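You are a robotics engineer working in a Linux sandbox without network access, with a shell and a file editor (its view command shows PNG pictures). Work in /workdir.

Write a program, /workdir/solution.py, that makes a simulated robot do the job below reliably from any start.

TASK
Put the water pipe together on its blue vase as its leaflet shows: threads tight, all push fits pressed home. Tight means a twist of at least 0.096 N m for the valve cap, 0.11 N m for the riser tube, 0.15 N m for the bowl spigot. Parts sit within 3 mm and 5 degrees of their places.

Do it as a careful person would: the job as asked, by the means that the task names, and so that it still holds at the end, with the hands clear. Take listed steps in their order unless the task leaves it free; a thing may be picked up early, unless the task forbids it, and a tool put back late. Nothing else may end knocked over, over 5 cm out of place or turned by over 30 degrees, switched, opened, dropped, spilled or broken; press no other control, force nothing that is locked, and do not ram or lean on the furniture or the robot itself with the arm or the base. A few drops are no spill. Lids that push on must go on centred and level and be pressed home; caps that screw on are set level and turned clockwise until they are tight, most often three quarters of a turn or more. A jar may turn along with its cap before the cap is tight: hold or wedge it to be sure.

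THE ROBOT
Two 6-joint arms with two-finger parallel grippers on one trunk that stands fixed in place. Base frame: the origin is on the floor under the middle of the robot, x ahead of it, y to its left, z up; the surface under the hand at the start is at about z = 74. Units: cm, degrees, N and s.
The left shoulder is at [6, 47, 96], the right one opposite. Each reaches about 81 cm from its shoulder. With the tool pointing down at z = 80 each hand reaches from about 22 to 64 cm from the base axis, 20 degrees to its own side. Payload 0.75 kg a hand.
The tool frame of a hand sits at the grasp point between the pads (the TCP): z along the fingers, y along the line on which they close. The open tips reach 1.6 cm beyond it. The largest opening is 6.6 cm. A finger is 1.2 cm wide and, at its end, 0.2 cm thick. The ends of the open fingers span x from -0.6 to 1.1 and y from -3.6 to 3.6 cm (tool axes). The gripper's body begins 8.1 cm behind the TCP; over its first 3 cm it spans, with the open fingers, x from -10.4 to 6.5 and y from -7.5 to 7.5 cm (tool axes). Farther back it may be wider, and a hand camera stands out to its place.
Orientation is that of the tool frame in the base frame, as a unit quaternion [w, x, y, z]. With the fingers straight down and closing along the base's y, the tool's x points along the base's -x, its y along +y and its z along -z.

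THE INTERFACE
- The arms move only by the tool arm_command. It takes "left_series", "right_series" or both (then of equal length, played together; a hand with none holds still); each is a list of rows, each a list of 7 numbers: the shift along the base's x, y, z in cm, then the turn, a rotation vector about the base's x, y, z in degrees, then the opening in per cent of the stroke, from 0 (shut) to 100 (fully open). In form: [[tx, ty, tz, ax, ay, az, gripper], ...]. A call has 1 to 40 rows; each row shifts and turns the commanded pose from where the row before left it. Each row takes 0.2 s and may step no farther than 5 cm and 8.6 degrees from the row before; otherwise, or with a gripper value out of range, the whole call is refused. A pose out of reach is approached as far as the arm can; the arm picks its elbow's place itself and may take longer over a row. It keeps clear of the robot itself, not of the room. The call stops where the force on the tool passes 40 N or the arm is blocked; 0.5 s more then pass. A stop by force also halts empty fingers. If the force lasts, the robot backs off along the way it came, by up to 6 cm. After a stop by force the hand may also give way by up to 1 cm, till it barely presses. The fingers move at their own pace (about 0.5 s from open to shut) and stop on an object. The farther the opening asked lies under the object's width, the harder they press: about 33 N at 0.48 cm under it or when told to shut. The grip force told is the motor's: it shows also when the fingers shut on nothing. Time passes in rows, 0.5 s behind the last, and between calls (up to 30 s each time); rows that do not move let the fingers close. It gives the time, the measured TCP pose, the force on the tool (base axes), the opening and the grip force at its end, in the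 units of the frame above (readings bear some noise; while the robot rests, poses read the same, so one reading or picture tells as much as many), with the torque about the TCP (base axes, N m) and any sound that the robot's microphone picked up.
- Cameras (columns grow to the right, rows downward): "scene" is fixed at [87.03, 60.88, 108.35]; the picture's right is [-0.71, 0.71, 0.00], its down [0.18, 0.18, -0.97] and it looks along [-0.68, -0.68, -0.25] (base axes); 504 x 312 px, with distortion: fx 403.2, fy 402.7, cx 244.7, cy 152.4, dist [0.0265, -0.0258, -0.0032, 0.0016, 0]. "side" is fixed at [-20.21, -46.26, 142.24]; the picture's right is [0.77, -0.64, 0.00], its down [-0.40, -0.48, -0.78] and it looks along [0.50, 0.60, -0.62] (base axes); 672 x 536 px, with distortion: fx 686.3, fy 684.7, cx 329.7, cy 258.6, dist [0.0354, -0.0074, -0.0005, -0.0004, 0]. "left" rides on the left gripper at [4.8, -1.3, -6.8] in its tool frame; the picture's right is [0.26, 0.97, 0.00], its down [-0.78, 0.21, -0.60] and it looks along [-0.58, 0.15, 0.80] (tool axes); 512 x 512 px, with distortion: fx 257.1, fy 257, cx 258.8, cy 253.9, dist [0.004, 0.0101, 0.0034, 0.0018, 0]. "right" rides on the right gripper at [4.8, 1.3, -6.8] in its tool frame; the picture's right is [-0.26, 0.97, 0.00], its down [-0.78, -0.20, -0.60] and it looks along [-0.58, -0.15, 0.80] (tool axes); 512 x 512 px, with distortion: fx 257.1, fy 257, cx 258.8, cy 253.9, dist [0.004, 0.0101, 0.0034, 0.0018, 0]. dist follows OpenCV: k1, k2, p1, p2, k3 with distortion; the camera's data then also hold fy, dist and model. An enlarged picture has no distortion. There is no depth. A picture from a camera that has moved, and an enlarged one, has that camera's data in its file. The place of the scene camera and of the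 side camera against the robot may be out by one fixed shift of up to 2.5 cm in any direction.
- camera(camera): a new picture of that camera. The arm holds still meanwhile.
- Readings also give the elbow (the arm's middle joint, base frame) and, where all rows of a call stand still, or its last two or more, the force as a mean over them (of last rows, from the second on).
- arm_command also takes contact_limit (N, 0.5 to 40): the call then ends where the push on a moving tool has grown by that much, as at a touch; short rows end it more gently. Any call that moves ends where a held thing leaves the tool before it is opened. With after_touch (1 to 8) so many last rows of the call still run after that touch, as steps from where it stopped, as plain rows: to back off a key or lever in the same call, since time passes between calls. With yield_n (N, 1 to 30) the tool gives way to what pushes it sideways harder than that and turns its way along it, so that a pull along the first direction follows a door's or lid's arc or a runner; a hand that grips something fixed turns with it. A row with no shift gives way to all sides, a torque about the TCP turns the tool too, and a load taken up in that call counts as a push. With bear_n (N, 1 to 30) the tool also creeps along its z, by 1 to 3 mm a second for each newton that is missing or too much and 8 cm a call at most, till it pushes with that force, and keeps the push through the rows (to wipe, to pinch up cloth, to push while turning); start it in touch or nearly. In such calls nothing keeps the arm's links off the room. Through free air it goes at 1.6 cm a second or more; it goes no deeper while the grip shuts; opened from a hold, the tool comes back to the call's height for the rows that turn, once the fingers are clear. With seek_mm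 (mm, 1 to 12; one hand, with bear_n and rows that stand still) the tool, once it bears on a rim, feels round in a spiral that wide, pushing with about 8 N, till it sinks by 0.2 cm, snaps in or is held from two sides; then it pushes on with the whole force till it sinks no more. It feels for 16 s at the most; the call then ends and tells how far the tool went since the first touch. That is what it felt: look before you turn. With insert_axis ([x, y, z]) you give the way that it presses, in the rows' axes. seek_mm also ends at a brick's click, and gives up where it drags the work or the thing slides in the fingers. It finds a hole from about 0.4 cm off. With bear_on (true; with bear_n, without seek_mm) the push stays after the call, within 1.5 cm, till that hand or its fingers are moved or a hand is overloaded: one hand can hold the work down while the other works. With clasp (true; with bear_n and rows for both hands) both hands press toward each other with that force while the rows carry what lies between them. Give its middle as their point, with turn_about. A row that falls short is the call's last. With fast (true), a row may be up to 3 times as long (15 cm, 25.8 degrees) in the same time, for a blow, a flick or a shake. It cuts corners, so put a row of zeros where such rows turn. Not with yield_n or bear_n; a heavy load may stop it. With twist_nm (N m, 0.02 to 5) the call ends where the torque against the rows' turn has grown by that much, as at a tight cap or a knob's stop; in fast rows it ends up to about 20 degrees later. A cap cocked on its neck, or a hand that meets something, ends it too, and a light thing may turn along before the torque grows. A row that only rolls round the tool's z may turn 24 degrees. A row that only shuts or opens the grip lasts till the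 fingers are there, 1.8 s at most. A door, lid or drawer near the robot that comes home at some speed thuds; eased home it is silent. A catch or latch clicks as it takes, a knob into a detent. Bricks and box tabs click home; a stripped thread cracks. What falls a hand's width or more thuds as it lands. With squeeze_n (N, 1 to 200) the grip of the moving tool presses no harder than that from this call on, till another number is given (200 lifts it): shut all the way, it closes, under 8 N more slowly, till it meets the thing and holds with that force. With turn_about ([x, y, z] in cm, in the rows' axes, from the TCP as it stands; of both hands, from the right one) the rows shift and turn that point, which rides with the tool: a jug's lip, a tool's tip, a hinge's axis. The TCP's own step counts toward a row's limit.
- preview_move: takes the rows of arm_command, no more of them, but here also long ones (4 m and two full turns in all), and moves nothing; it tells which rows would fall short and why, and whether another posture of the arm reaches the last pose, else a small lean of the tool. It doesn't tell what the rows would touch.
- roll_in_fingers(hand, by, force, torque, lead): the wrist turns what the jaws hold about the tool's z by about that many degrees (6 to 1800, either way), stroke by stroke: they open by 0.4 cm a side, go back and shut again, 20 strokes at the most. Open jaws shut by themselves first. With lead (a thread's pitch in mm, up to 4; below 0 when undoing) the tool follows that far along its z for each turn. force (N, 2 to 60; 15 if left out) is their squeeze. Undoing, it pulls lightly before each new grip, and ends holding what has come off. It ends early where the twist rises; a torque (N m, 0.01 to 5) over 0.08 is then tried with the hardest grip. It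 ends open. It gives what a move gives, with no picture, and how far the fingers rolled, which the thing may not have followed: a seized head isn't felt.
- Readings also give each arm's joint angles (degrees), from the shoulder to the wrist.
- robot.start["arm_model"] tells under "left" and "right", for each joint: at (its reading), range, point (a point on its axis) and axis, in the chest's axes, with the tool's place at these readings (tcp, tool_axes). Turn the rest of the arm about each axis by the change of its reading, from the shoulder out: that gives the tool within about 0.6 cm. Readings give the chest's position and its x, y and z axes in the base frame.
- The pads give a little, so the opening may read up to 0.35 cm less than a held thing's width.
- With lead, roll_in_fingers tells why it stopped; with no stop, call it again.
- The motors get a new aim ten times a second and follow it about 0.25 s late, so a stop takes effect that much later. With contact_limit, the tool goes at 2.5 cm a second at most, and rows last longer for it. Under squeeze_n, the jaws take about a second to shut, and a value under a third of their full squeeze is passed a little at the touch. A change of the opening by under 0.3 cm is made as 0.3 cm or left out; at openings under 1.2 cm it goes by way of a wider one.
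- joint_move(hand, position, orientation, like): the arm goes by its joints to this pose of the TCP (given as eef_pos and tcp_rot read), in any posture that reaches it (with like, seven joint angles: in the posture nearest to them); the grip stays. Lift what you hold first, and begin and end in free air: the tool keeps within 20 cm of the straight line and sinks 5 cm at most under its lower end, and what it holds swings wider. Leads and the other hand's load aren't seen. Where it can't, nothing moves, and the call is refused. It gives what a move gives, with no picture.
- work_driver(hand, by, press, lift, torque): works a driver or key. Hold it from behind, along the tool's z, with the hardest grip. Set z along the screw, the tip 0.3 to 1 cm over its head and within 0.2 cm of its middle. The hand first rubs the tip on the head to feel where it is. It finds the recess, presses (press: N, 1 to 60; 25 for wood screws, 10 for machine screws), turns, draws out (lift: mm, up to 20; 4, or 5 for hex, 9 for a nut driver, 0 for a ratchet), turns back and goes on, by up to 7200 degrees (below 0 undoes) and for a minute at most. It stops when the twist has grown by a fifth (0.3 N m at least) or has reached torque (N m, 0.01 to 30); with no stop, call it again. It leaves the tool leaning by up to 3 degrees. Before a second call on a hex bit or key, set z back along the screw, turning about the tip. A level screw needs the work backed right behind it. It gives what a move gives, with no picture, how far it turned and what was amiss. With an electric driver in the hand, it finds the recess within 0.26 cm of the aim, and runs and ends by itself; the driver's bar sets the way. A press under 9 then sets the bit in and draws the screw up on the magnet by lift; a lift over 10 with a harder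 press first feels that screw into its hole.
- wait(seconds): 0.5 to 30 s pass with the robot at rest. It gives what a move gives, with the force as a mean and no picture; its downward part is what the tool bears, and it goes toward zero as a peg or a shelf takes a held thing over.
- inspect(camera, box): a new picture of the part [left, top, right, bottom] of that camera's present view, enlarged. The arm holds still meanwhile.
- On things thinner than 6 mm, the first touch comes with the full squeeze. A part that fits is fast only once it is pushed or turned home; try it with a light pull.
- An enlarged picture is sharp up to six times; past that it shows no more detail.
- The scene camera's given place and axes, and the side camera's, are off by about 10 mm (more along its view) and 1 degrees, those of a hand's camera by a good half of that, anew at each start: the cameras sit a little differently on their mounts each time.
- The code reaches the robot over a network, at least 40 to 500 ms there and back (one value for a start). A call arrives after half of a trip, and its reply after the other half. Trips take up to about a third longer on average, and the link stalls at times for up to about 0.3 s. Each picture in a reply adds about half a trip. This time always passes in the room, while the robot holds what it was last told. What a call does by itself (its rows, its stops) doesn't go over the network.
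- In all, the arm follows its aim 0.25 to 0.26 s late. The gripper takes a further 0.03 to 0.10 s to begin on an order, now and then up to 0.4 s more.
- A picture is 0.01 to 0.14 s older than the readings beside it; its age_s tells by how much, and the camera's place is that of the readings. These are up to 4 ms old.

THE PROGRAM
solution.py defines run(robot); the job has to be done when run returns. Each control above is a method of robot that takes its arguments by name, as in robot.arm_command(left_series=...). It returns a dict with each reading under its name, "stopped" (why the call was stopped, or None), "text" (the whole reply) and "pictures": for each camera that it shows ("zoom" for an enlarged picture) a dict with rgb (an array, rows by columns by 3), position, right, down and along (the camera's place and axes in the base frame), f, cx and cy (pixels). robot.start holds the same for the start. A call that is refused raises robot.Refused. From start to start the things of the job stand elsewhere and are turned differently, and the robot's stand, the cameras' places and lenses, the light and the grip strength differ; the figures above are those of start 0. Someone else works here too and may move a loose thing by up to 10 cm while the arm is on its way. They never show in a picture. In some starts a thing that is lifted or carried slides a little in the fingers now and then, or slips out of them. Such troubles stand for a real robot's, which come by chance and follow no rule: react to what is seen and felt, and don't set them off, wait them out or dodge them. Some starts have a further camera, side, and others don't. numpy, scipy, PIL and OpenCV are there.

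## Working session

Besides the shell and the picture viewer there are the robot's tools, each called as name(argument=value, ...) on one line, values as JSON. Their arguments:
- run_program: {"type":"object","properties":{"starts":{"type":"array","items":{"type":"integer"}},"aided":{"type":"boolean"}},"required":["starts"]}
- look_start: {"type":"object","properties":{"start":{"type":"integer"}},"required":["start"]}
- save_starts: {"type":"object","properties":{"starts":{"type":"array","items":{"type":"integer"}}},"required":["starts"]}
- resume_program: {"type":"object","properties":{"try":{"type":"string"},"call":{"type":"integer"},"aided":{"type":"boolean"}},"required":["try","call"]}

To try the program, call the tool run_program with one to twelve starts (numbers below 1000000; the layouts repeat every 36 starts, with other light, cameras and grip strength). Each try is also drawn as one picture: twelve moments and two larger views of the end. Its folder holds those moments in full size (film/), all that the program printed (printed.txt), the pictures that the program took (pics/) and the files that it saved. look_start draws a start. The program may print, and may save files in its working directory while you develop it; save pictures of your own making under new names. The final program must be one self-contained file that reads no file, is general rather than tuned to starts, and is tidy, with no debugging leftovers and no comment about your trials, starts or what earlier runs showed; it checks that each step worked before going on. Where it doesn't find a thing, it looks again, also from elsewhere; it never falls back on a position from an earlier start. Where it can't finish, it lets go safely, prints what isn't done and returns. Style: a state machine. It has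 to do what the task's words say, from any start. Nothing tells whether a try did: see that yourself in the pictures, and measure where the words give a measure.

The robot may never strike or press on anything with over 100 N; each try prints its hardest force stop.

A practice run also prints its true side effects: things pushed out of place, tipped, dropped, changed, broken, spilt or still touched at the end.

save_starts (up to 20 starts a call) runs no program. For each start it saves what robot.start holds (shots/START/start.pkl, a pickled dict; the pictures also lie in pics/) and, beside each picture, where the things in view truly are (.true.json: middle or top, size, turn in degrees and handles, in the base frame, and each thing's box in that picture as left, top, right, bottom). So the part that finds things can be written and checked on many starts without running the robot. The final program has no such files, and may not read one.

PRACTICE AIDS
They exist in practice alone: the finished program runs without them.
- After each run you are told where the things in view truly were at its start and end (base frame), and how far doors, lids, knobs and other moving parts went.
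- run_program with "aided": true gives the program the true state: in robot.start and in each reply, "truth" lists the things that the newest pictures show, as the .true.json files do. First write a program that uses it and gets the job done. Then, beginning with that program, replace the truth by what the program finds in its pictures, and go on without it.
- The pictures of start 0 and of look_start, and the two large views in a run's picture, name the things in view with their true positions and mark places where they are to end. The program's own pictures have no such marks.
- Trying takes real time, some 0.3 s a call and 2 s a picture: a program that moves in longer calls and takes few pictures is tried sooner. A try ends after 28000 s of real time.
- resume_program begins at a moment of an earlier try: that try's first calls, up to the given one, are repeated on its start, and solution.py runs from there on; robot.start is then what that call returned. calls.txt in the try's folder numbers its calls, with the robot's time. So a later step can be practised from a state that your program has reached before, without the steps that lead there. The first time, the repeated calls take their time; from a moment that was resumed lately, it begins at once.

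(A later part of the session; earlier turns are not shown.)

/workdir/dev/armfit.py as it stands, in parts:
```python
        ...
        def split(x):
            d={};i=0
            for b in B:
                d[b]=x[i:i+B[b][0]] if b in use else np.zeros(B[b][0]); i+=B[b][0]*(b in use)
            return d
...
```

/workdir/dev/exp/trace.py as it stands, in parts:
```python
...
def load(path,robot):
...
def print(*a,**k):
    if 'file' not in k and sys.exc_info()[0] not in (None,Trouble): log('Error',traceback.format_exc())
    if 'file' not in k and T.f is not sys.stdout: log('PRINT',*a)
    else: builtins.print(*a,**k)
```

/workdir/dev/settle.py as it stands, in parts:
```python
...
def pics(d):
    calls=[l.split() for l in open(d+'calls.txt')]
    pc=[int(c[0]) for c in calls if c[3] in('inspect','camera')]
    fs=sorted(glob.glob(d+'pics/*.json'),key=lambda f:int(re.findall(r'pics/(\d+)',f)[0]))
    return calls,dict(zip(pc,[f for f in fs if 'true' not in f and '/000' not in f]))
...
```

run_program(starts=[200,201,202,203,204,205,206,207,208,209,210,211], aided=false)

```text
start 200: the program ran to its end; ended at 2546 s after 1269 calls; force stops 0; side effects: none; picture: runs/046_start200/film.png
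truly, at the start (base frame, cm): water pipe vase middle [49.7, -6.1, 79.2], turned -11.0 degrees; valve ball middle [43.5, 10.5, 76.8], turned -90.0 degrees; brass collar middle [31.7, 1.9, 75.3], turned -73.0 degrees; green stem bead middle [38.4, -6.0, 75.5], turned 3.0 degrees; coal dish middle [58.1, -21.5, 74.8], turned -86.0 degrees; coal lid middle [32.7, -27.6, 75.6], turned -144.0 degrees; large white seal middle [55.8, 23.7, 75.2], turned 9.0 degrees; water pipe hub middle [56.5, 12.9, 76.6], turned 49.0 degrees; valve cap middle [34.9, 17.1, 75.0], turned -69.0 degrees; small black seal middle [30.9, 11.6, 74.9], turned 101.0 degrees; hose spigot middle [37.3, 23.4, 74.9], turned -110.0 degrees; riser tube middle [28.5, 19.5, 75.0], turned 21.0 degrees; bowl spigot middle [49.2, 16.8, 75.2], turned -88.0 degrees; orange bowl seal middle [35.6, -12.2, 75.0], turned 23.0 degrees; clay pipe head middle [41.3, -33.5, 76.6], turned 2.0 degrees; dome stud middle [28.1, 36.6, 76.8], turned -90.0 degrees
truly, at the end (base frame, cm): water pipe vase middle [43.6, -17.5, 79.2], turned -127.0 degrees; valve ball middle [45.7, -21.0, 88.2], turned -136.0 degrees; brass collar middle [43.7, -17.4, 90.5], turned -60.0 degrees; green stem bead middle [43.6, -17.5, 93.3], turned 124.0 degrees; coal dish middle [43.6, -17.5, 95.6], turned -110.0 degrees; coal lid middle [43.6, -17.5, 103.4], turned 160.0 degrees; large white seal middle [43.6, -17.5, 84.1], turned -147.0 degrees; water pipe hub middle [43.6, -17.5, 83.0], turned 120.0 degrees; valve cap middle [45.7, -21.0, 88.6], turned -70.0 degrees; small black seal middle [41.5, -14.0, 88.9], turned 82.0 degrees; hose spigot middle [41.5, -14.0, 90.6], turned 119.0 degrees; riser tube middle [43.6, -17.5, 91.8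], turned 51.0 degrees; bowl spigot middle [43.6, -17.5, 96.5], turned 66.0 degrees; orange bowl seal middle [43.6, -17.5, 97.4], turned 168.0 degrees; clay pipe head middle [43.6, -17.5, 99.8], turned 57.0 degrees; dome stud middle [28.1, 44.2, 76.8], turned -90.0 degrees
The valve cap took a twist of 0.26 N m.
The riser took a twist of 0.23 N m.
The bowl spigot took a twist of 0.39 N m.
The water pipe is put together.

start 201: the program ran to its end; ended at 2249 s after 1182 calls; force stops 0; side effects: none; picture: runs/046_start201/film.png
truly, at the start (base frame, cm): water pipe vase middle [46.0, -12.5, 79.2], turned -92.0 degrees; valve ball middle [43.5, 5.5, 76.8], turned -90.0 degrees; brass collar middle [36.6, 1.0, 75.3], turned 157.0 degrees; green stem bead middle [26.0, -20.1, 75.5], turned 101.0 degrees; coal dish middle [56.1, -29.5, 74.8], turned -19.0 degrees; coal lid middle [35.2, -24.8, 75.6], turned 5.0 degrees; large white seal middle [34.3, -5.6, 75.2], turned -1.0 degrees; water pipe hub middle [57.6, 9.6, 76.6], turned -162.0 degrees; valve cap middle [30.0, 1.4, 75.0], turned 6.0 degrees; small black seal middle [28.7, 16.7, 74.9], turned -98.0 degrees; hose spigot middle [51.2, -2.6, 74.9], turned 15.0 degrees; riser tube middle [26.5, 6.8, 75.0], turned -136.0 degrees; bowl spigot middle [56.2, -15.9, 75.4], turned -137.0 degrees; orange bowl seal middle [35.8, -42.6, 75.0], turned 135.0 degrees; clay pipe head middle [33.8, -35.1, 76.6], turned -83.0 degrees; oak cap rail middle [45.5, 24.9, 75.3], turned 0.0 degrees
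truly, at the end (base frame, cm): water pipe vase middle [40.8, -14.0, 79.2], turned 67.0 degrees; valve ball middle [42.7, -17.6, 88.2], turned -24.0 degrees; brass collar middle [40.9, -13.9, 90.5], turned -123.0 degrees; green stem bead middle [40.8, -14.0, 93.3], turned 91.0 degrees; coal dish middle [40.8, -14.0, 95.6], turned -5.0 degrees; coal lid middle [40.8, -13.9, 103.4], turned -71.0 degrees; large white seal middle [40.8, -14.0, 84.2], turned 95.0 degrees; water pipe hub middle [40.8, -14.0, 83.0], turned 117.0 degrees; valve cap middle [42.7, -17.6, 88.6], turned -119.0 degrees; small black seal middle [39.0, -10.3, 88.9], turned 14.0 degrees; hose spigot middle [39.0, -10.3, 90.6], turned 116.0 degrees; riser tube middle [40.8, -14.0, 91.8], turned 16.0 degrees; bowl spigot middle [40.8, -14.0, 96.5], turned 178.0 degrees; orange bowl seal middle [40.8, -14.0, 97.4], turned 116.0 degrees; clay pipe head middle [40.8, -14.0, 99.8], turned -119.0 degrees; dome stud middle [28.1, 43.0, 76.8], turned -90.0 degrees
The valve cap took a twist of 0.15 N m.
The riser took a twist of 0.27 N m.
The bowl spigot took a twist of 0.36 N m.
The water pipe is put together.

start 202: the program ran to its end; ended at 2582 s after 1354 calls; force stops 1, the hardest at 40 N; side effects: none; picture: runs/046_start202/film.png
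truly, at the start (base frame, cm): water pipe vase middle [50.4, 7.3, 79.2], turned -97.0 degrees; valve ball middle [43.5, 25.5, 76.8], turned -90.0 degrees; brass collar middle [33.5, 24.2, 75.3], turned -143.0 degrees; green stem bead middle [35.9, 10.0, 75.5], turned 53.0 degrees; coal dish middle [58.5, -14.0, 74.8], turned 163.0 degrees; coal lid middle [40.3, -6.8, 75.6], turned -9.0 degrees; large white seal middle [30.5, -7.8, 75.2], turned 90.0 degrees; water pipe hub middle [33.4, 36.1, 76.6], turned -108.0 degrees; valve cap middle [63.2, 15.1, 75.0], turned -137.0 degrees; small black seal middle [55.4, 31.9, 74.9], turned 21.0 degrees; hose spigot middle [29.7, -16.4, 74.9], turned 117.0 degrees; riser tube middle [34.5, 17.4, 75.0], turned -140.0 degrees; bowl spigot middle [25.5, -1.8, 75.4], turned 96.0 degrees; orange bowl seal middle [35.0, 2.2, 75.0], turned -36.0 degrees; clay pipe head middle [41.4, -15.4, 76.6], turned 32.0 degrees; oak cap rail middle [45.5, 44.9, 75.3], turned 0.0 degrees
truly, at the end (base frame, cm): water pipe vase middle [40.1, -12.7, 79.2], turned 87.0 degrees; valve ball middle [41.3, -16.6, 88.2], turned 110.0 degrees; brass collar middle [40.1, -12.8, 90.5], turned -173.0 degrees; green stem bead middle [40.1, -12.7, 93.3], turned 65.0 degrees; coal dish middle [40.1, -12.7, 95.6], turned 27.0 degrees; coal lid middle [40.1, -12.8, 103.4], turned -49.0 degrees; large white seal middle [40.1, -12.7, 84.2], turned -34.0 degrees; water pipe hub middle [40.1, -12.7, 83.0], turned 108.0 degrees; valve cap middle [41.3, -16.6, 88.6], turned 135.0 degrees; small black seal middle [38.8, -8.8, 88.9], turned 22.0 degrees; hose spigot middle [38.8, -8.8, 90.6], turned 122.0 degrees; riser tube middle [40.1, -12.7, 91.8], turned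 79.0 degrees; bowl spigot middle [40.1, -12.7, 96.5], turned -40.0 degrees; orange bowl seal middle [40.1, -12.7, 97.4], turned -17.0 degrees; clay pipe head middle [40.1, -12.7, 99.8], turned 75.0 degrees; dome stud middle [28.1, 51.6, 76.8], turned -90.0 degrees
The valve cap took a twist of 0.20 N m.
The riser took a twist of 0.30 N m.
The bowl spigot took a twist of 0.44 N m.
The water pipe is put together.

start 203: the program ran to its end; ended at 2504 s after 1258 calls; force stops 0; side effects: none; picture: runs/046_start203/film.png
truly, at the start (base frame, cm): water pipe vase middle [45.3, -2.9, 79.2], turned 4.0 degrees; valve ball middle [43.5, 15.5, 76.8], turned -90.0 degrees; brass collar middle [43.7, -26.8, 75.3], turned -127.0 degrees; green stem bead middle [35.0, -6.6, 75.5], turned -6.0 degrees; coal dish middle [53.8, -17.9, 74.8], turned 91.0 degrees; coal lid middle [36.6, -15.6, 75.6], turned -113.0 degrees; large white seal middle [57.7, -4.1, 75.2], turned 44.0 degrees; water pipe hub middle [55.6, 22.8, 76.6], turned -154.0 degrees; valve cap middle [31.6, 18.0, 75.0], turned 116.0 degrees; small black seal middle [33.9, 9.4, 74.9], turned -4.0 degrees; hose spigot middle [27.5, -11.7, 74.9], turned -110.0 degrees; riser tube middle [59.3, 8.1, 75.0], turned 68.0 degrees; bowl spigot middle [29.3, 7.4, 75.4], turned 120.0 degrees; orange bowl seal middle [25.3, -20.9, 75.0], turned 57.0 degrees; clay pipe head middle [33.1, -24.8, 76.6], turned -126.0 degrees; oak cap rail middle [45.5, 34.9, 75.3], turned 0.0 degrees
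truly, at the end (base frame, cm): water pipe vase middle [41.4, -13.7, 79.2], turned 35.0 degrees; valve ball middle [42.8, -17.5, 88.2], turned -102.0 degrees; brass collar middle [41.4, -13.7, 90.5], turned -15.0 degrees; green stem bead middle [41.4, -13.7, 93.3], turned 87.0 degrees; coal dish middle [41.4, -13.7, 95.6], turned 172.0 degrees; coal lid middle [41.5, -13.7, 103.4], turned -149.0 degrees; large white seal middle [41.4, -13.7, 84.2], turned 64.0 degrees; water pipe hub middle [41.4, -13.7, 83.0], turned 110.0 degrees; valve cap middle [42.8, -17.5, 88.6], turned 119.0 degrees; small black seal middle [40.0, -9.8, 88.9], turned -17.0 degrees; hose spigot middle [40.0, -9.8, 90.6], turned -124.0 degrees; riser tube middle [41.4, -13.7, 91.8], turned 166.0 degrees; bowl spigot middle [41.4, -13.7, 96.5], turned 69.0 degrees; orange bowl seal middle [41.4, -13.7, 97.4], turned -55.0 degrees; clay pipe head middle [41.4, -13.7, 99.8], turned -73.0 degrees; dome stud middle [28.1, 41.6, 76.8], turned -90.0 degrees
The valve cap took a twist of 0.18 N m.
The riser took a twist of 0.23 N m.
The bowl spigot took a twist of 0.27 N m.
The water pipe is put together.

start 204: the program ran to its end; ended at 2285 s after 1260 calls; force stops 0; side effects: bp rail2 tipped; bp rail2 was pushed out of place; picture: runs/046_start204/film.png
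truly, at the start (base frame, cm): water pipe vase middle [40.7, -13.9, 79.2], turned -116.0 degrees; valve ball middle [43.5, 5.5, 76.8], turned -90.0 degrees; brass collar middle [57.6, -12.8, 75.3], turned 119.0 degrees; green stem bead middle [26.2, -15.9, 75.5], turned 20.0 degrees; coal dish middle [55.3, -32.8, 74.8], turned -102.0 degrees; coal lid middle [28.0, -36.1, 75.6], turned 98.0 degrees; large white seal middle [60.7, -4.6, 75.2], turned 115.0 degrees; water pipe hub middle [36.0, 12.8, 76.6], turned -174.0 degrees; valve cap middle [57.8, 6.4, 75.0], turned 33.0 degrees; small black seal middle [58.2, 11.1, 74.9], turned -90.0 degrees; hose spigot middle [26.8, 15.0, 74.9], turned 81.0 degrees; riser tube middle [27.9, 1.0, 75.0], turned -91.0 degrees; bowl spigot middle [27.9, 24.6, 75.4], turned 119.0 degrees; orange bowl seal middle [39.2, -27.2, 75.0], turned -153.0 degrees; clay pipe head middle [57.1, -20.5, 76.6], turned -9.0 degrees; oak cap rail middle [45.5, 24.9, 75.3], turned 0.0 degrees
truly, at the end (base frame, cm): water pipe vase middle [41.2, -14.7, 79.2], turned -7.0 degrees; valve ball middle [42.9, -18.5, 88.2], turned -146.0 degrees; brass collar middle [41.3, -14.7, 90.5], turned 131.0 degrees; green stem bead middle [41.2, -14.7, 93.3], turned 124.0 degrees; coal dish middle [41.2, -14.8, 95.6], turned -34.0 degrees; coal lid middle [41.3, -14.8, 103.4], turned 24.0 degrees; large white seal middle [41.2, -14.7, 84.2], turned -142.0 degrees; water pipe hub middle [41.2, -14.7, 83.0], turned 113.0 degrees; valve cap middle [42.8, -18.5, 88.6], turned 69.0 degrees; small black seal middle [39.6, -11.0, 88.9], turned -100.0 degrees; hose spigot middle [39.6, -11.0, 90.6], turned 140.0 degrees; riser tube middle [41.2, -14.7,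 91.8], turned 10.0 degrees; bowl spigot middle [41.2, -14.7, 96.5], turned -60.0 degrees; orange bowl seal middle [41.2, -14.7, 97.4], turned 62.0 degrees; clay pipe head middle [41.2, -14.7, 99.8], turned -14.0 degrees; dome stud middle [28.1, 43.0, 76.8], turned -90.0 degrees
In 'fit': the hub slipped out of the left hand.
In 'take': the left hand met something on its way.
In 'fit': the left hand met something on its way.
The valve cap took a twist of 0.33 N m.
The riser took a twist of 0.27 N m.
The bowl spigot took a twist of 0.38 N m.
The water pipe is put together.

start 205: the program ran to its end; ended at 2668 s after 1347 calls; force stops 0; side effects: none; picture: runs/046_start205/film.png
truly, at the start (base frame, cm): water pipe vase middle [54.6, -4.1, 79.2], turned -121.0 degrees; valve ball middle [43.5, 15.5, 76.8], turned -90.0 degrees; brass collar middle [36.6, 5.3, 75.3], turned 94.0 degrees; green stem bead middle [38.7, -6.6, 75.5], turned -151.0 degrees; coal dish middle [55.4, -25.0, 74.8], turned -52.0 degrees; coal lid middle [36.9, -29.0, 75.6], turned -175.0 degrees; large white seal middle [35.7, -18.0, 75.2], turned -114.0 degrees; water pipe hub middle [55.2, 24.1, 76.6], turned 58.0 degrees; valve cap middle [35.6, 27.5, 75.0], turned -14.0 degrees; small black seal middle [25.6, -13.4, 74.9], turned -111.0 degrees; hose spigot middle [42.6, 0.1, 74.9], turned 78.0 degrees; riser tube middle [38.3, 20.4, 75.0], turned 111.0 degrees; bowl spigot middle [47.2, 27.7, 75.4], turned 137.0 degrees; orange bowl seal middle [26.5, -19.1, 75.0], turned -179.0 degrees; clay pipe head middle [27.1, -33.2, 76.6], turned 43.0 degrees; oak cap rail middle [45.5, 34.9, 75.3], turned 0.0 degrees
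truly, at the end (base frame, cm): water pipe vase middle [33.9, -8.7, 79.2], turned -2.0 degrees; valve ball middle [34.8, -12.7, 88.2], turned -104.0 degrees; brass collar middle [33.9, -8.7, 90.5], turned 130.0 degrees; green stem bead middle [33.9, -8.7, 93.3], turned -173.0 degrees; coal dish middle [33.9, -8.7, 95.6], turned -1.0 degrees; coal lid middle [33.9, -8.8, 103.4], turned -98.0 degrees; large white seal middle [33.9, -8.7, 84.1], turned -62.0 degrees; water pipe hub middle [33.9, -8.7, 83.0], turned 102.0 degrees; valve cap middle [34.8, -12.8, 88.6], turned -122.0 degrees; small black seal middle [33.0, -4.7, 88.9], turned -119.0 degrees; hose spigot middle [33.0, -4.7, 90.6], turned 83.0 degrees; riser tube middle [33.9, -8.7, 91.8], turned 101.0 degrees; bowl spigot middle [33.9, -8.7, 96.5], turned 21.0 degrees; orange bowl seal middle [33.9, -8.7, 97.4], turned 176.0 degrees; clay pipe head middle [33.9, -8.8, 99.8], turned 134.0 degrees; dome stud middle [28.1, 45.4, 76.8], turned -90.0 degrees
The valve cap took a twist of 0.16 N m.
The riser took a twist of 0.20 N m.
The bowl spigot took a twist of 0.48 N m.
In 'take': the orange seal was not seen where it should be.
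In 'fit': the orange seal did not go in.
The orange seal sits in its place, but one of the push fits was not heard to snap home.
The water pipe is put together.

start 206: the program ran to its end; ended at 2692 s after 1292 calls; force stops 0; side effects: none; picture: runs/046_start206/film.png
truly, at the start (base frame, cm): water pipe vase middle [46.0, 1.5, 79.2], turned -90.0 degrees; valve ball middle [43.5, 20.5, 76.8], turned -90.0 degrees; brass collar middle [37.4, -9.0, 75.3], turned 147.0 degrees; green stem bead middle [29.6, -5.2, 75.5], turned 177.0 degrees; coal dish middle [49.8, -20.5, 74.8], turned -113.0 degrees; coal lid middle [58.6, -0.7, 75.6], turned 41.0 degrees; large white seal middle [32.2, 14.2, 75.2], turned 179.0 degrees; water pipe hub middle [42.2, 28.6, 76.6], turned 161.0 degrees; valve cap middle [59.8, 15.5, 75.0], turned -146.0 degrees; small black seal middle [32.5, 0.8, 74.9], turned 170.0 degrees; hose spigot middle [50.1, 13.3, 74.9], turned -58.0 degrees; riser tube middle [24.8, 3.7, 75.0], turned 141.0 degrees; bowl spigot middle [27.2, -18.0, 75.4], turned 35.0 degrees; orange bowl seal middle [48.3, -8.6, 75.0], turned -172.0 degrees; clay pipe head middle [34.8, -22.6, 76.6], turned 147.0 degrees; oak cap rail middle [45.5, 39.9, 75.3], turned 0.0 degrees
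truly, at the end (base frame, cm): water pipe vase middle [36.4, -11.1, 79.2], turned -69.0 degrees; valve ball middle [37.2, -15.2, 88.2], turned -179.0 degrees; brass collar middle [36.4, -11.1, 90.5], turned -169.0 degrees; green stem bead middle [36.5, -11.1, 93.3], turned -176.0 degrees; coal dish middle [36.5, -11.2, 95.6], turned -15.0 degrees; coal lid middle [36.4, -11.1, 103.4], turned 3.0 degrees; large white seal middle [36.4, -11.1, 84.2], turned -116.0 degrees; water pipe hub middle [36.4, -11.1, 83.0], turned 101.0 degrees; valve cap middle [37.2, -15.2, 88.6], turned -126.0 degrees; small black seal middle [35.7, -7.1, 88.9], turned -14.0 degrees; hose spigot middle [35.7, -7.1, 90.6], turned 105.0 degrees; riser tube middle [36.4, -11.1, 91.8], turned 129.0 degrees; bowl spigot middle [36.4, -11.1, 96.5], turned -75.0 degrees; orange bowl seal middle [36.4, -11.1, 97.4], turned 131.0 degrees; clay pipe head middle [36.4, -11.1, 99.8], turned 122.0 degrees; dome stud middle [28.1, 46.6, 76.8], turned -90.0 degrees
In 'fit': a place is beyond the reach of the left arm.
The valve cap took a twist of 0.19 N m.
The riser took a twist of 0.20 N m.
The bowl spigot took a twist of 0.21 N m.
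The water pipe is put together.

start 207: the program ran to its end; ended at 764 s after 378 calls; force stops 0; side effects: none; picture: runs/046_start207/film.png
truly, at the start (base frame, cm): water pipe vase middle [52.3, -8.3, 79.2], turned -92.0 degrees; valve ball middle [48.5, 10.5, 76.8], turned -90.0 degrees; brass collar middle [30.8, -16.6, 75.3], turned -73.0 degrees; green stem bead middle [29.2, -24.6, 75.5], turned -94.0 degrees; coal dish middle [57.1, -28.3, 74.8], turned -6.0 degrees; coal lid middle [45.0, -21.4, 75.6], turned -81.0 degrees; large white seal middle [63.6, 22.9, 75.2], turned 74.0 degrees; water pipe hub middle [68.3, 6.3, 76.6], turned -32.0 degrees; valve cap middle [42.2, -13.4, 75.0], turned 113.0 degrees; small black seal middle [50.7, 22.8, 74.9], turned -79.0 degrees; hose spigot middle [50.3, 4.4, 75.7], turned -41.0 degrees; riser tube middle [39.5, 3.6, 75.0], turned -165.0 degrees; bowl spigot middle [33.4, 16.3, 75.4], turned -169.0 degrees; orange bowl seal middle [37.2, -23.0, 75.0], turned -131.0 degrees; clay pipe head middle [39.5, -30.3, 76.6], turned -10.0 degrees; dome stud middle [37.9, 36.6, 76.8], turned -90.0 degrees
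truly, at the end (base frame, cm): water pipe vase middle [36.6, 8.5, 79.2], turned -61.0 degrees; valve ball middle [48.5, 10.5, 76.8], turned -90.0 degrees; brass collar middle [30.8, -16.6, 75.3], turned -73.0 degrees; green stem bead middle [29.2, -24.6, 75.5], turned -94.0 degrees; coal dish middle [57.1, -28.3, 74.8], turned -6.0 degrees; coal lid middle [45.0, -21.4, 75.6], turned -81.0 degrees; large white seal middle [36.6, 8.5, 84.2], turned 64.0 degrees; water pipe hub middle [68.3, 6.3, 76.6], turned -32.0 degrees; valve cap middle [42.2, -13.4, 75.0], turned 113.0 degrees; small black seal middle [50.7, 22.8, 74.9], turned -79.0 degrees; hose spigot middle [50.3, 4.4, 75.7], turned -41.0 degrees; riser tube middle [56.6, 19.1, 75.0], turned -139.0 degrees; bowl spigot middle [33.4, 16.3, 75.4], turned -169.0 degrees; orange bowl seal middle [37.2, -23.0, 75.0], turned -131.0 degrees; clay pipe head middle [39.5, -30.3, 76.6], turned -10.0 degrees; dome stud middle [33.1, 44.2, 76.8], turned -90.0 degrees
In 'choose': no way was found to bring the hub to its place.
In 'choose': no way was found to bring the hub to its place.
In 'choose': no way was found to bring the hub to its place.
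In 'choose': no way was found to bring the hub to its place.
In 'choose': no way was found to bring the hub to its place.
Not done: hub, ball, black seal, valve cap, hose spigot, riser, collar, bead, dish, bowl spigot, orange seal, head, lid

start 208: the program ran to its end; ended at 1228 s after 564 calls; force stops 1, the hardest at 46 N; side effects: none; picture: runs/046_start208/film.png
truly, at the start (base frame, cm): water pipe vase middle [40.5, 7.0, 79.2], turned -90.0 degrees; valve ball middle [38.5, 25.5, 76.8], turned -90.0 degrees; brass collar middle [51.3, 3.6, 75.3], turned 1.0 degrees; green stem bead middle [28.1, -5.5, 75.5], turned 31.0 degrees; coal dish middle [50.2, -9.0, 74.8], turned -115.0 degrees; coal lid middle [26.4, 2.7, 75.6], turned 174.0 degrees; large white seal middle [32.5, 21.1, 75.2], turned -124.0 degrees; water pipe hub middle [46.5, 25.5, 80.3], turned -90.0 degrees; valve cap middle [25.3, 22.8, 75.0], turned -54.0 degrees; small black seal middle [57.1, 27.8, 74.9], turned -174.0 degrees; hose spigot middle [31.3, 13.3, 74.9], turned 38.0 degrees; riser tube middle [55.0, 13.5, 75.0], turned -11.0 degrees; bowl spigot middle [26.2, 29.2, 75.4], turned -26.0 degrees; orange bowl seal middle [36.6, -6.5, 75.0], turned -92.0 degrees; clay pipe head middle [29.5, -20.1, 76.6], turned -139.0 degrees; oak cap rail middle [40.5, 44.9, 75.3], turned 0.0 degrees
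truly, at the end (base frame, cm): water pipe vase middle [37.5, 9.3, 79.2], turned 35.0 degrees; valve ball middle [39.8, 12.7, 88.2], turned 26.0 degrees; brass collar middle [51.3, 3.6, 75.3], turned 1.0 degrees; green stem bead middle [28.1, -5.5, 75.5], turned 31.0 degrees; coal dish middle [50.2, -9.0, 74.8], turned -115.0 degrees; coal lid middle [26.4, 2.7, 75.6], turned 174.0 degrees; large white seal middle [37.5, 9.3, 84.2], turned -20.0 degrees; water pipe hub middle [37.5, 9.3, 83.0], turned -124.0 degrees; valve cap middle [39.8, 12.8, 88.6], turned -117.0 degrees; small black seal middle [35.2, 5.9, 88.9], turned 167.0 degrees; hose spigot middle [36.7, -13.4, 74.9], turned -61.0 degrees; riser tube middle [55.0, 13.5, 75.0], turned -11.0 degrees; bowl spigot middle [26.2, 29.2, 75.4], turned -26.0 degrees; orange bowl seal middle [36.6, -6.5, 75.0], turned -92.0 degrees; clay pipe head middle [29.5, -20.1, 76.6], turned -139.0 degrees; dome stud middle [27.9, 51.6, 76.8], turned -90.0 degrees
In 'take': the fingers closed to 0.0 cm at the hose spigot.
In 'take': the right arm has no room where it should go.
In 'set_down': a place is beyond the reach of the left arm.
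The valve cap took a twist of 0.21 N m.
In 'take': the right arm was stopped: stopped in row 3 (right hand): the force on the tool passed its limit at 46 N (the readings are from after the stop); the commanded pose is now the measured one.
In 'take': the right hand met something on its way.
In 'tug': the right hand met something on its way.
In 'tug': the right hand met something on its way.
In 'tug': the right hand met something on its way.
In 'choose': no way was found to bring the hose spigot to its place.
Not done: hose spigot, riser, collar, bead, dish, bowl spigot, orange seal, head, lid

start 209: the program ran to its end; ended at 2640 s after 1285 calls; force stops 0; side effects: none; picture: runs/046_start209/film.png
truly, at the start (base frame, cm): water pipe vase middle [55.9, 1.8, 79.2], turned -89.0 degrees; valve ball middle [53.5, 20.5, 76.8], turned -90.0 degrees; brass collar middle [44.1, 18.3, 75.3], turned -44.0 degrees; green stem bead middle [42.3, -15.0, 75.5], turned -5.0 degrees; coal dish middle [67.6, -16.0, 74.8], turned 179.0 degrees; coal lid middle [52.5, -11.6, 75.6], turned 9.0 degrees; large white seal middle [35.5, 13.6, 75.2], turned -151.0 degrees; water pipe hub middle [72.7, 20.2, 76.6], turned -85.0 degrees; valve cap middle [36.7, 23.8, 75.0], turned -93.0 degrees; small black seal middle [41.0, 28.6, 74.9], turned -147.0 degrees; hose spigot middle [37.8, 34.0, 74.9], turned -15.0 degrees; riser tube middle [66.0, 18.9, 78.2], turned 38.0 degrees; bowl spigot middle [49.5, 11.5, 75.7], turned -9.0 degrees; orange bowl seal middle [38.4, -4.5, 75.0], turned 5.0 degrees; clay pipe head middle [49.7, -23.2, 76.6], turned -109.0 degrees; dome stud middle [38.1, 46.6, 76.8], turned -90.0 degrees
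truly, at the end (base frame, cm): water pipe vase middle [41.2, 16.9, 79.2], turned -83.0 degrees; valve ball middle [42.5, 20.8, 88.2], turned -101.0 degrees; brass collar middle [41.2, 16.8, 90.5], turned -48.0 degrees; green stem bead middle [41.2, 16.9, 93.3], turned -14.0 degrees; coal dish middle [41.2, 16.9, 95.6], turned -69.0 degrees; coal lid middle [41.2, 16.8, 103.4], turned 29.0 degrees; large white seal middle [41.2, 16.9, 84.2], turned -105.0 degrees; water pipe hub middle [41.2, 16.9, 83.0], turned -109.0 degrees; valve cap middle [42.5, 20.8, 88.6], turned -119.0 degrees; small black seal middle [39.9, 13.0, 88.9], turned -124.0 degrees; hose spigot middle [39.9, 13.0, 90.6], turned 132.0 degrees; riser tube middle [41.2, 16.9, 91.8], turned 12.0 degrees; bowl spigot middle [41.2, 16.9, 96.5], turned 77.0 degrees; orange bowl seal middle [41.2, 16.9, 97.4], turned 40.0 degrees; clay pipe head middle [41.2, 16.9, 99.8], turned -50.0 degrees; dome stud middle [38.1, 46.6, 76.8], turned -90.0 degrees
In 'take': the hub was not seen where it should be.
The valve cap took a twist of 0.20 N m.
The riser took a twist of 0.28 N m.
The bowl spigot took a twist of 0.40 N m.
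The water pipe is put together.

start 210: the program ran to its end; ended at 2457 s after 1332 calls; force stops 0; side effects: none; picture: runs/046_start210/film.png
truly, at the start (base frame, cm): water pipe vase middle [48.0, 1.8, 79.2], turned 101.0 degrees; valve ball middle [43.5, 20.5, 76.8], turned -87.0 degrees; brass collar middle [34.1, 4.1, 75.3], turned -123.0 degrees; green stem bead middle [37.4, -22.8, 75.5], turned -12.0 degrees; coal dish middle [53.6, -14.1, 74.8], turned -79.0 degrees; coal lid middle [42.4, -10.7, 75.6], turned 3.0 degrees; large white seal middle [30.8, 31.9, 75.2], turned 53.0 degrees; water pipe hub middle [52.4, 28.6, 76.6], turned -13.0 degrees; valve cap middle [59.5, -1.7, 75.0], turned -22.0 degrees; small black seal middle [58.2, 12.5, 74.9], turned -100.0 degrees; hose spigot middle [26.5, -19.4, 74.9], turned -137.0 degrees; riser tube middle [33.4, 12.3, 75.0], turned -138.0 degrees; bowl spigot middle [26.3, 16.4, 75.4], turned -118.0 degrees; orange bowl seal middle [35.7, -12.5, 75.0], turned -81.0 degrees; clay pipe head middle [33.6, -5.5, 76.6], turned -99.0 degrees; oak cap rail middle [45.5, 39.9, 75.3], turned 0.0 degrees
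truly, at the end (base frame, cm): water pipe vase middle [28.9, -7.1, 79.2], turned -73.0 degrees; valve ball middle [30.1, -11.0, 88.2], turned -94.0 degrees; brass collar middle [29.0, -7.0, 90.5], turned -145.0 degrees; green stem bead middle [28.9, -7.0, 93.3], turned 24.0 degrees; coal dish middle [28.9, -7.1, 95.6], turned -68.0 degrees; coal lid middle [28.9, -7.0, 103.4], turned -45.0 degrees; large white seal middle [28.9, -7.1, 84.1], turned 137.0 degrees; water pipe hub middle [28.9, -7.1, 83.0], turned 107.0 degrees; valve cap middle [30.1, -11.0, 88.6], turned 24.0 degrees; small black seal middle [27.7, -3.1, 88.9], turned -147.0 degrees; hose spigot middle [27.7, -3.1, 90.6], turned -48.0 degrees; riser tube middle [28.9, -7.1, 91.8], turned 77.0 degrees; bowl spigot middle [28.9, -7.1, 96.5], turned 44.0 degrees; orange bowl seal middle [28.9, -7.1, 97.4], turned -111.0 degrees; clay pipe head middle [28.9, -7.1, 99.8], turned 65.0 degrees; dome stud middle [28.1, 46.6, 76.8], turned -90.0 degrees
In 'fit': the valve cap slipped out of the right hand.
The valve cap took a twist of 0.20 N m.
The riser took a twist of 0.28 N m.
The bowl spigot took a twist of 0.39 N m.
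In 'fit': the head slipped out of the left hand.
The water pipe is put together.

start 211: the program ran to its end; ended at 1176 s after 578 calls; force stops 0; side effects: wp hub on the floor; picture: runs/046_start211/film.png
truly, at the start (base frame, cm): water pipe vase middle [40.5, 1.3, 79.2], turned 95.0 degrees; valve ball middle [38.5, 20.5, 76.8], turned -90.0 degrees; brass collar middle [29.2, -8.3, 75.3], turned 108.0 degrees; green stem bead middle [28.3, -15.2, 75.5], turned -57.0 degrees; coal dish middle [47.9, -20.4, 74.8], turned 94.0 degrees; coal lid middle [24.3, -24.8, 75.6], turned 101.0 degrees; large white seal middle [31.2, 14.0, 75.2], turned 167.0 degrees; water pipe hub middle [54.0, 24.9, 76.6], turned -64.0 degrees; valve cap middle [24.5, 12.5, 75.0], turned -42.0 degrees; small black seal middle [50.2, 11.9, 74.9], turned 166.0 degrees; hose spigot middle [22.7, -6.8, 74.9], turned -130.0 degrees; riser tube middle [40.4, 30.6, 75.0], turned -101.0 degrees; bowl spigot middle [30.4, 0.6, 75.4], turned 89.0 degrees; orange bowl seal middle [51.2, -6.4, 75.0], turned -122.0 degrees; clay pipe head middle [36.1, -18.7, 76.6], turned -74.0 degrees; water pipe leaflet middle [68.9, -3.7, 87.3], turned -95.0 degrees
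truly, at the end (base frame, cm): water pipe vase middle [38.2, -8.8, 79.2], turned 90.0 degrees; valve ball middle [38.5, 20.5, 76.8], turned -90.0 degrees; brass collar middle [32.2, -25.2, 75.3], turned -117.0 degrees; green stem bead middle [28.3, -15.2, 75.5], turned -57.0 degrees; coal dish middle [47.9, -20.4, 74.8], turned 94.0 degrees; coal lid middle [25.4, -25.9, 75.6], turned 99.0 degrees; large white seal middle [38.2, -8.8, 84.2], turned 86.0 degrees; water pipe hub middle [28.9, -46.1, 6.0], turned -65.0 degrees; valve cap middle [24.5, 12.5, 75.0], turned -42.0 degrees; small black seal middle [50.2, 11.9, 74.9], turned 166.0 degrees; hose spigot middle [22.7, -6.8, 74.9], turned -130.0 degrees; riser tube middle [40.4, 30.6, 75.0], turned -101.0 degrees; bowl spigot middle [30.4, 0.6, 75.4], turned 89.0 degrees; orange bowl seal middle [51.2, -6.4, 75.0], turned -122.0 degrees; clay pipe head middle [36.1, -18.7, 76.6], turned -74.0 degrees; dome stud middle [27.9, 46.6, 76.8], turned -90.0 degrees
In 'fit': the hub did not go in.
In 'fit': the pipe was not seen where it should be.
In 'choose': the hub slipped out of the right hand.
In 'choose': the hub was not found.
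In 'choose': the hub was not found.
In 'take': the hub was not seen where it should be.
In 'choose': the hub was not found.
In 'choose': the hub was not found.
In 'choose': the hub was not found.
Not done: hub, ball, black seal, valve cap, hose spigot, riser, collar, bead, dish, bowl spigot, orange seal, head, lid
```

```bash
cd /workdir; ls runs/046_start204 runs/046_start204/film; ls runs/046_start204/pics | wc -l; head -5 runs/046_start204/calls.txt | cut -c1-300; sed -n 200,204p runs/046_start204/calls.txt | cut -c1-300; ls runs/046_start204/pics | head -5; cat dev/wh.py
```

```text
runs/046_start204:
calls.txt
film
film.png
pics
printed.txt
solution.py

runs/046_start204/film:
00_0s.png
01_60s.png
02_115s.png
03_212s.png
04_353s.png
05_550s.png
06_758s.png
07_989s.png
08_1233s.png
09_1521s.png
10_1875s.png
11_2285s.png
776
1 1.0 s arm_command
2 1.1 s inspect
3 2.2 s arm_command
4 2.2 s inspect
5 3.3 s arm_command
200 379.2 s inspect
201 380.2 s inspect
202 383.3 s arm_command
203 385.1 s arm_command
204 386.7 s arm_command
000_left.json
000_left.png
000_right.json
000_right.png
000_scene.json
"""wh.py run x y z lo hi [radius]: crops of the pictures that show a point -> /tmp/t.png"""
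import sys,json,numpy as np,cv2
from settle import pics
d=f'/workdir/runs/{sys.argv[1]}/'; p=np.array(sys.argv[2:5],float); lo,hi=map(int,sys.argv[5:7]); r=float(sys.argv[7]) if len(sys.argv)>7 else 6
calls,P=pics(d); ims=[]
for n,f in P.items():
    if not lo<=n<=hi: continue
    c=json.load(open(f)); v=p-c['position']; z=v@c['along']
    if z<2: continue
    u,w=c['cx']+c['f']*(v@c['right'])/z,c['cy']+c['f']*(v@c['down'])/z; im=cv2.imread(f[:-4]+'png')
    if not(0<u<im.shape[1] and 0<w<im.shape[0]): continue
    k=100/(c['f']*r/z); o=cv2.warpAffine(im,np.array([[-k,0,100+k*u],[0,-k,100+k*w]]),(200,200),flags=cv2.INTER_CUBIC)
    cv2.putText(o,f"{n} {f.split('/')[-1][:4]} d{np.linalg.norm(v):.0f}",(2,12),0,.42,(0,255,255),1); ims.append(o)
print(len(ims)); ims=[ims[i] for i in np.unique(np.linspace(0,len(ims)-1,min(len(ims),18)).round().astype(int))]
ims+=[np.zeros_like(ims[0])]*(-len(ims)%6); cv2.imwrite('/tmp/t.png',np.vstack([np.hstack(ims[i:i+6]) for i in range(0,len(ims),6)]))
```

View /workdir/runs/046_start204/film.png

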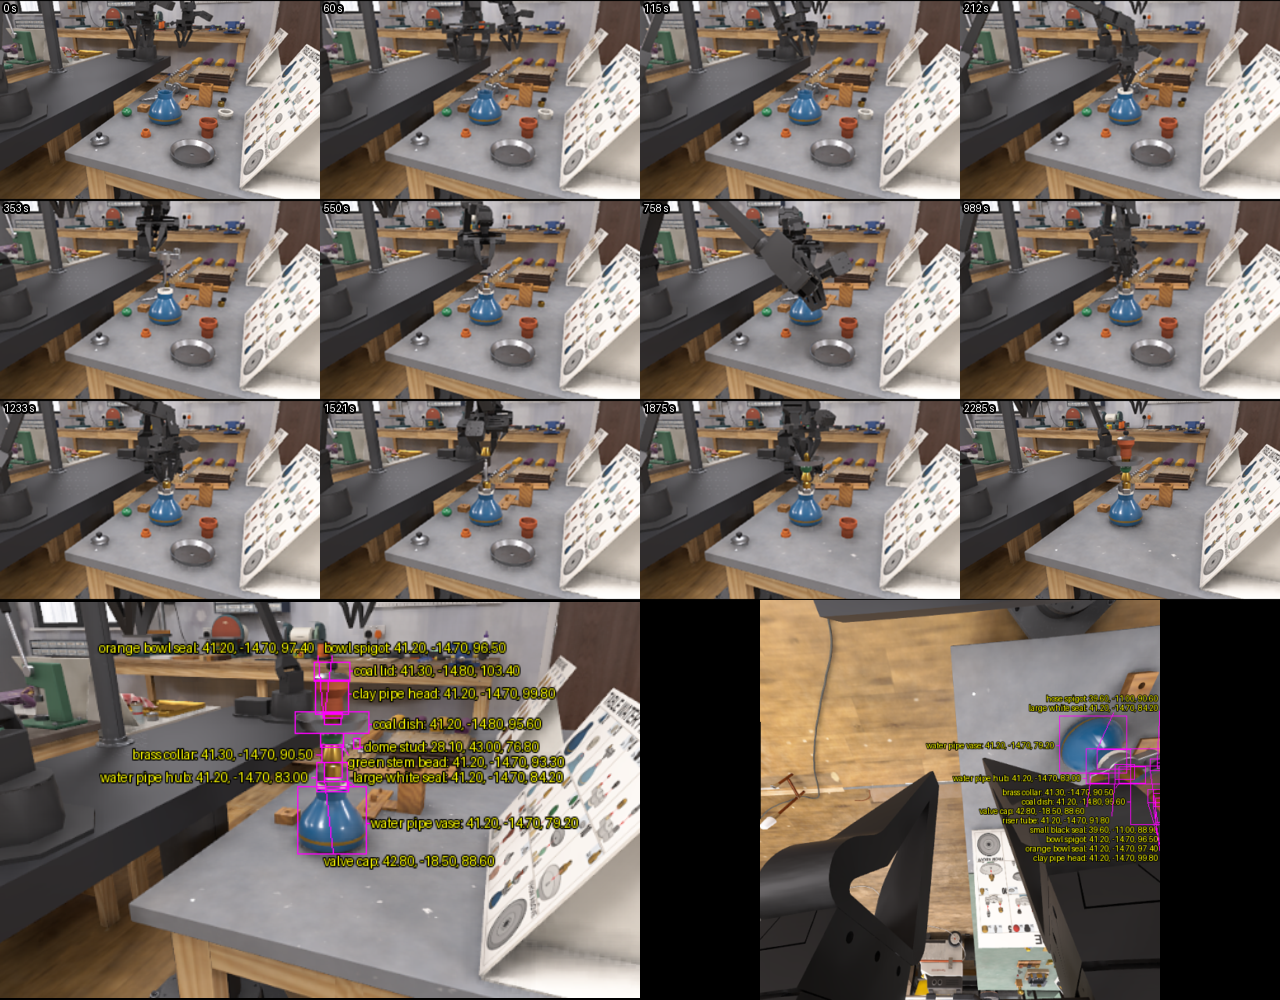

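```bash
cd /workdir/dev; python3 wh.py 046_start204 48 23 75.3 1 1000 16
```

```text
67
```

View /tmp/t.png

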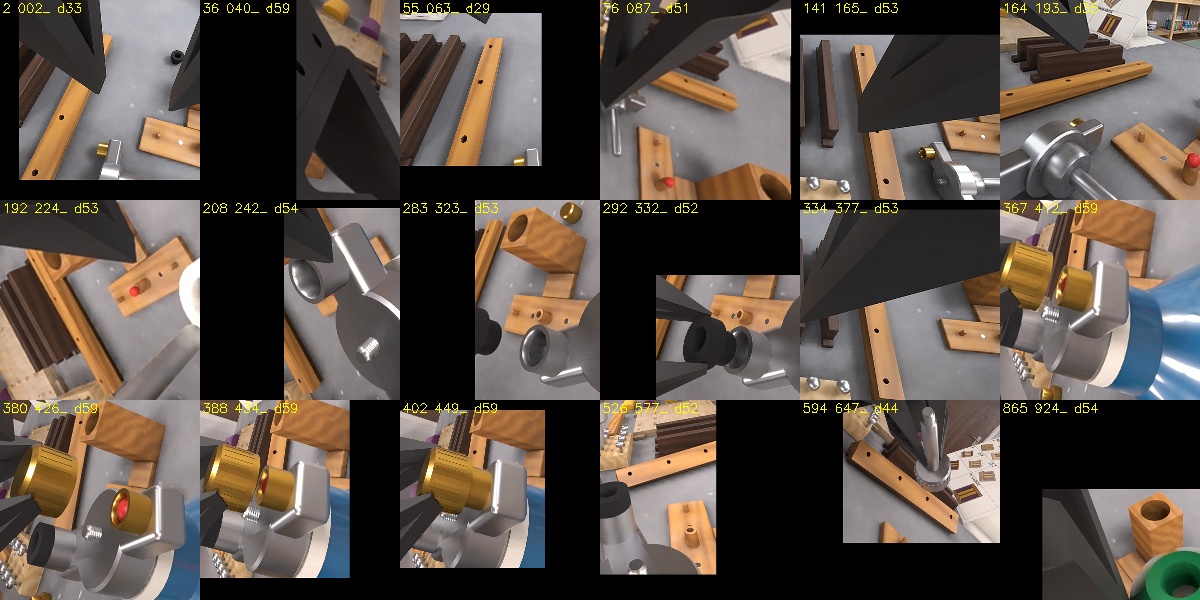

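```bash
cd /workdir/dev; cat > seq.py <<'EOF'
"""seq.py run lo hi: whole pictures of a call range with the camera's place -> /tmp/t.png"""
import sys,json,numpy as np,cv2
from settle import pics
d=f'/workdir/runs/{sys.argv[1]}/'; lo,hi=map(int,sys.argv[2:4]); n=int(sys.argv[4]) if len(sys.argv)>4 else 18
calls,P=pics(d); L=[(k,f) for k,f in P.items() if lo<=k<=hi]; L=[L[i] for i in np.unique(np.linspace(0,len(L)-1,min(len(L),n)).round().astype(int))]; ims=[]
for k,f in L:
    c=json.load(open(f)); im=cv2.resize(cv2.imread(f[:-4]+'png'),(200,200),interpolation=cv2.INTER_AREA)[::-1,::-1].copy()
    cv2.putText(im,f"{k} "+' '.join(f'{v:.0f}' for v in c['position']),(2,12),0,.42,(0,255,255),1); ims.append(im)
    if len(sys.argv)>5: print(k,np.round(c['position'],1),np.round(c['along'],2),np.round(c['down'],2))
ims+=[np.zeros_like(ims[0])]*(-len(ims)%6); cv2.imwrite('/tmp/t.png',np.vstack([np.hstack(ims[i:i+6]) for i in range(0,len(ims),6)]))
EOF
python3 seq.py 046_start204 330 368 18 v; sed -n 330,368p ../runs/046_start204/calls.txt | awk '{printf "%s:%s:%s ",$1,$2,substr($4,1,3)}'
```

```text
334 [ 22.8  43.5 117.4] [ 0.57  0.12 -0.81] [0.81 0.06 0.58]
335 [ 22.8  43.5 117.4] [ 0.57  0.12 -0.81] [0.81 0.06 0.58]
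337 [34.7  3.2 91.4] [-0.06 -0.99  0.08] [-0.72  0.1   0.69]
338 [34.7  3.2 91.4] [-0.06 -0.99  0.08] [-0.72  0.1   0.69]
341 [58.3 12.2 87. ] [-0.17 -0.15 -0.97] [-0.21  0.97 -0.11]
343 [58.1 10.1 85.1] [-0.15 -0.17 -0.97] [-0.22  0.97 -0.13]
349 [58.4 13.1 85.5] [-0.18 -0.15 -0.97] [-0.19  0.98 -0.11]
352 [58.3 10.1 84.8] [-0.17 -0.16 -0.97] [-0.18  0.98 -0.13]
357 [58.4  8.5 87.8] [-0.16 -0.16 -0.98] [-0.18  0.98 -0.13]
361 [ 41.8 -15.1 101. ] [ 0.02 -0.22 -0.97] [-0.74  0.65 -0.17]
363 [ 40.4 -29.9  99.6] [ 0.62  0.64 -0.44] [ 0.77 -0.42  0.48]
364 [ 40.5 -29.9  99.6] [ 0.62  0.65 -0.44] [ 0.77 -0.42  0.48]
367 [ 43.9 -33.4  92.9] [ 0.46  0.89 -0.05] [ 0.84 -0.41  0.36]
368 [ 43.9 -33.4  92.9] [ 0.46  0.89 -0.05] [ 0.84 -0.41  0.36]
330:647.9:arm 331:649.3:arm 332:652.5:arm 333:655.0:arm 334:655.1:ins 335:655.3:ins 336:662.7:arm 337:662.7:ins 338:664.3:ins 339:675.7:arm 340:677.6:arm 341:677.7:ins 342:680.0:arm 343:680.1:ins 344:681.8:arm 345:683.5:arm 346:684.5:arm 347:686.9:arm 348:692.0:arm 349:692.0:ins 350:694.5:arm 351:696.5:arm 352:696.6:ins 353:698.7:arm 354:700.0:arm 355:701.5:arm 356:703.5:arm 357:703.5:ins 358:710.4:arm 359:719.3:arm 360:724.7:arm 361:724.8:ins 362:731.3:arm 363:731.4:ins 364:732.6:ins 365:735.6:arm 366:740.3:arm 367:740.3:ins 368:742.3:ins 
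```

View /tmp/t.png

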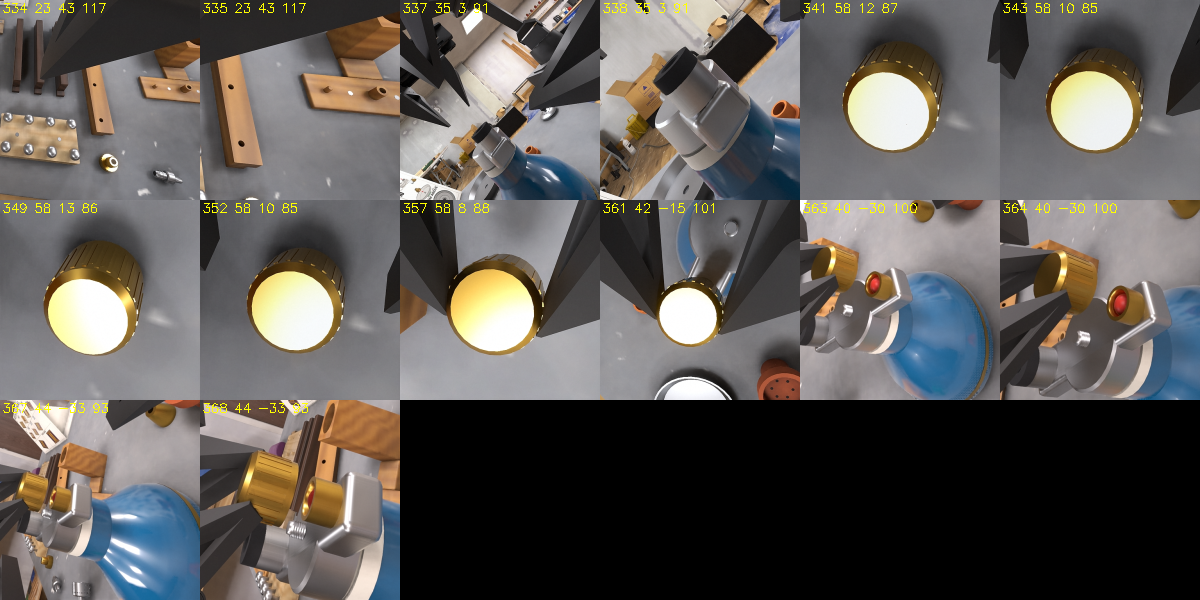

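```bash
cd /workdir/dev; python3 - <<'EOF'
import cv2,numpy as np,glob
ims=[]
for r in ('211','208'):
    fs=sorted(glob.glob(f'/workdir/runs/046_start{r}/film/*.png'))
    for f in fs[2:10] if r=='211' else fs[4:12]:
        im=cv2.imread(f); im=cv2.resize(im,(320,200),interpolation=cv2.INTER_AREA); cv2.putText(im,r+' '+f.split('_')[-1],(3,14),0,.5,(0,255,255),1); ims.append(im)
cv2.imwrite('/tmp/t.png',np.vstack([np.hstack(ims[i:i+4]) for i in range(0,16,4)]))
EOF
awk '{printf "%s:%d:%s ",$1,$2,substr($4,1,1)}' ../runs/046_start211/calls.txt | tr ' ' '\n' | awk -F: 'NR%12==0{printf "%s:%s ",$1,$2}'
```

```text
12:14 24:20 36:38 48:54 60:63 72:72 84:107 96:128 108:160 120:182 132:212 144:227 156:256 168:301 180:350 192:385 204:409 216:427 228:457 240:505 252:520 264:541 276:564 288:582 300:624 312:642 324:667 336:679 348:717 360:744 372:770 384:789 396:809 408:856 420:896 432:909 444:928 456:945 468:979 480:1003 492:1018 504:1035 516:1066 528:1089 540:1108 552:1130 564:1146 576:1163 
```

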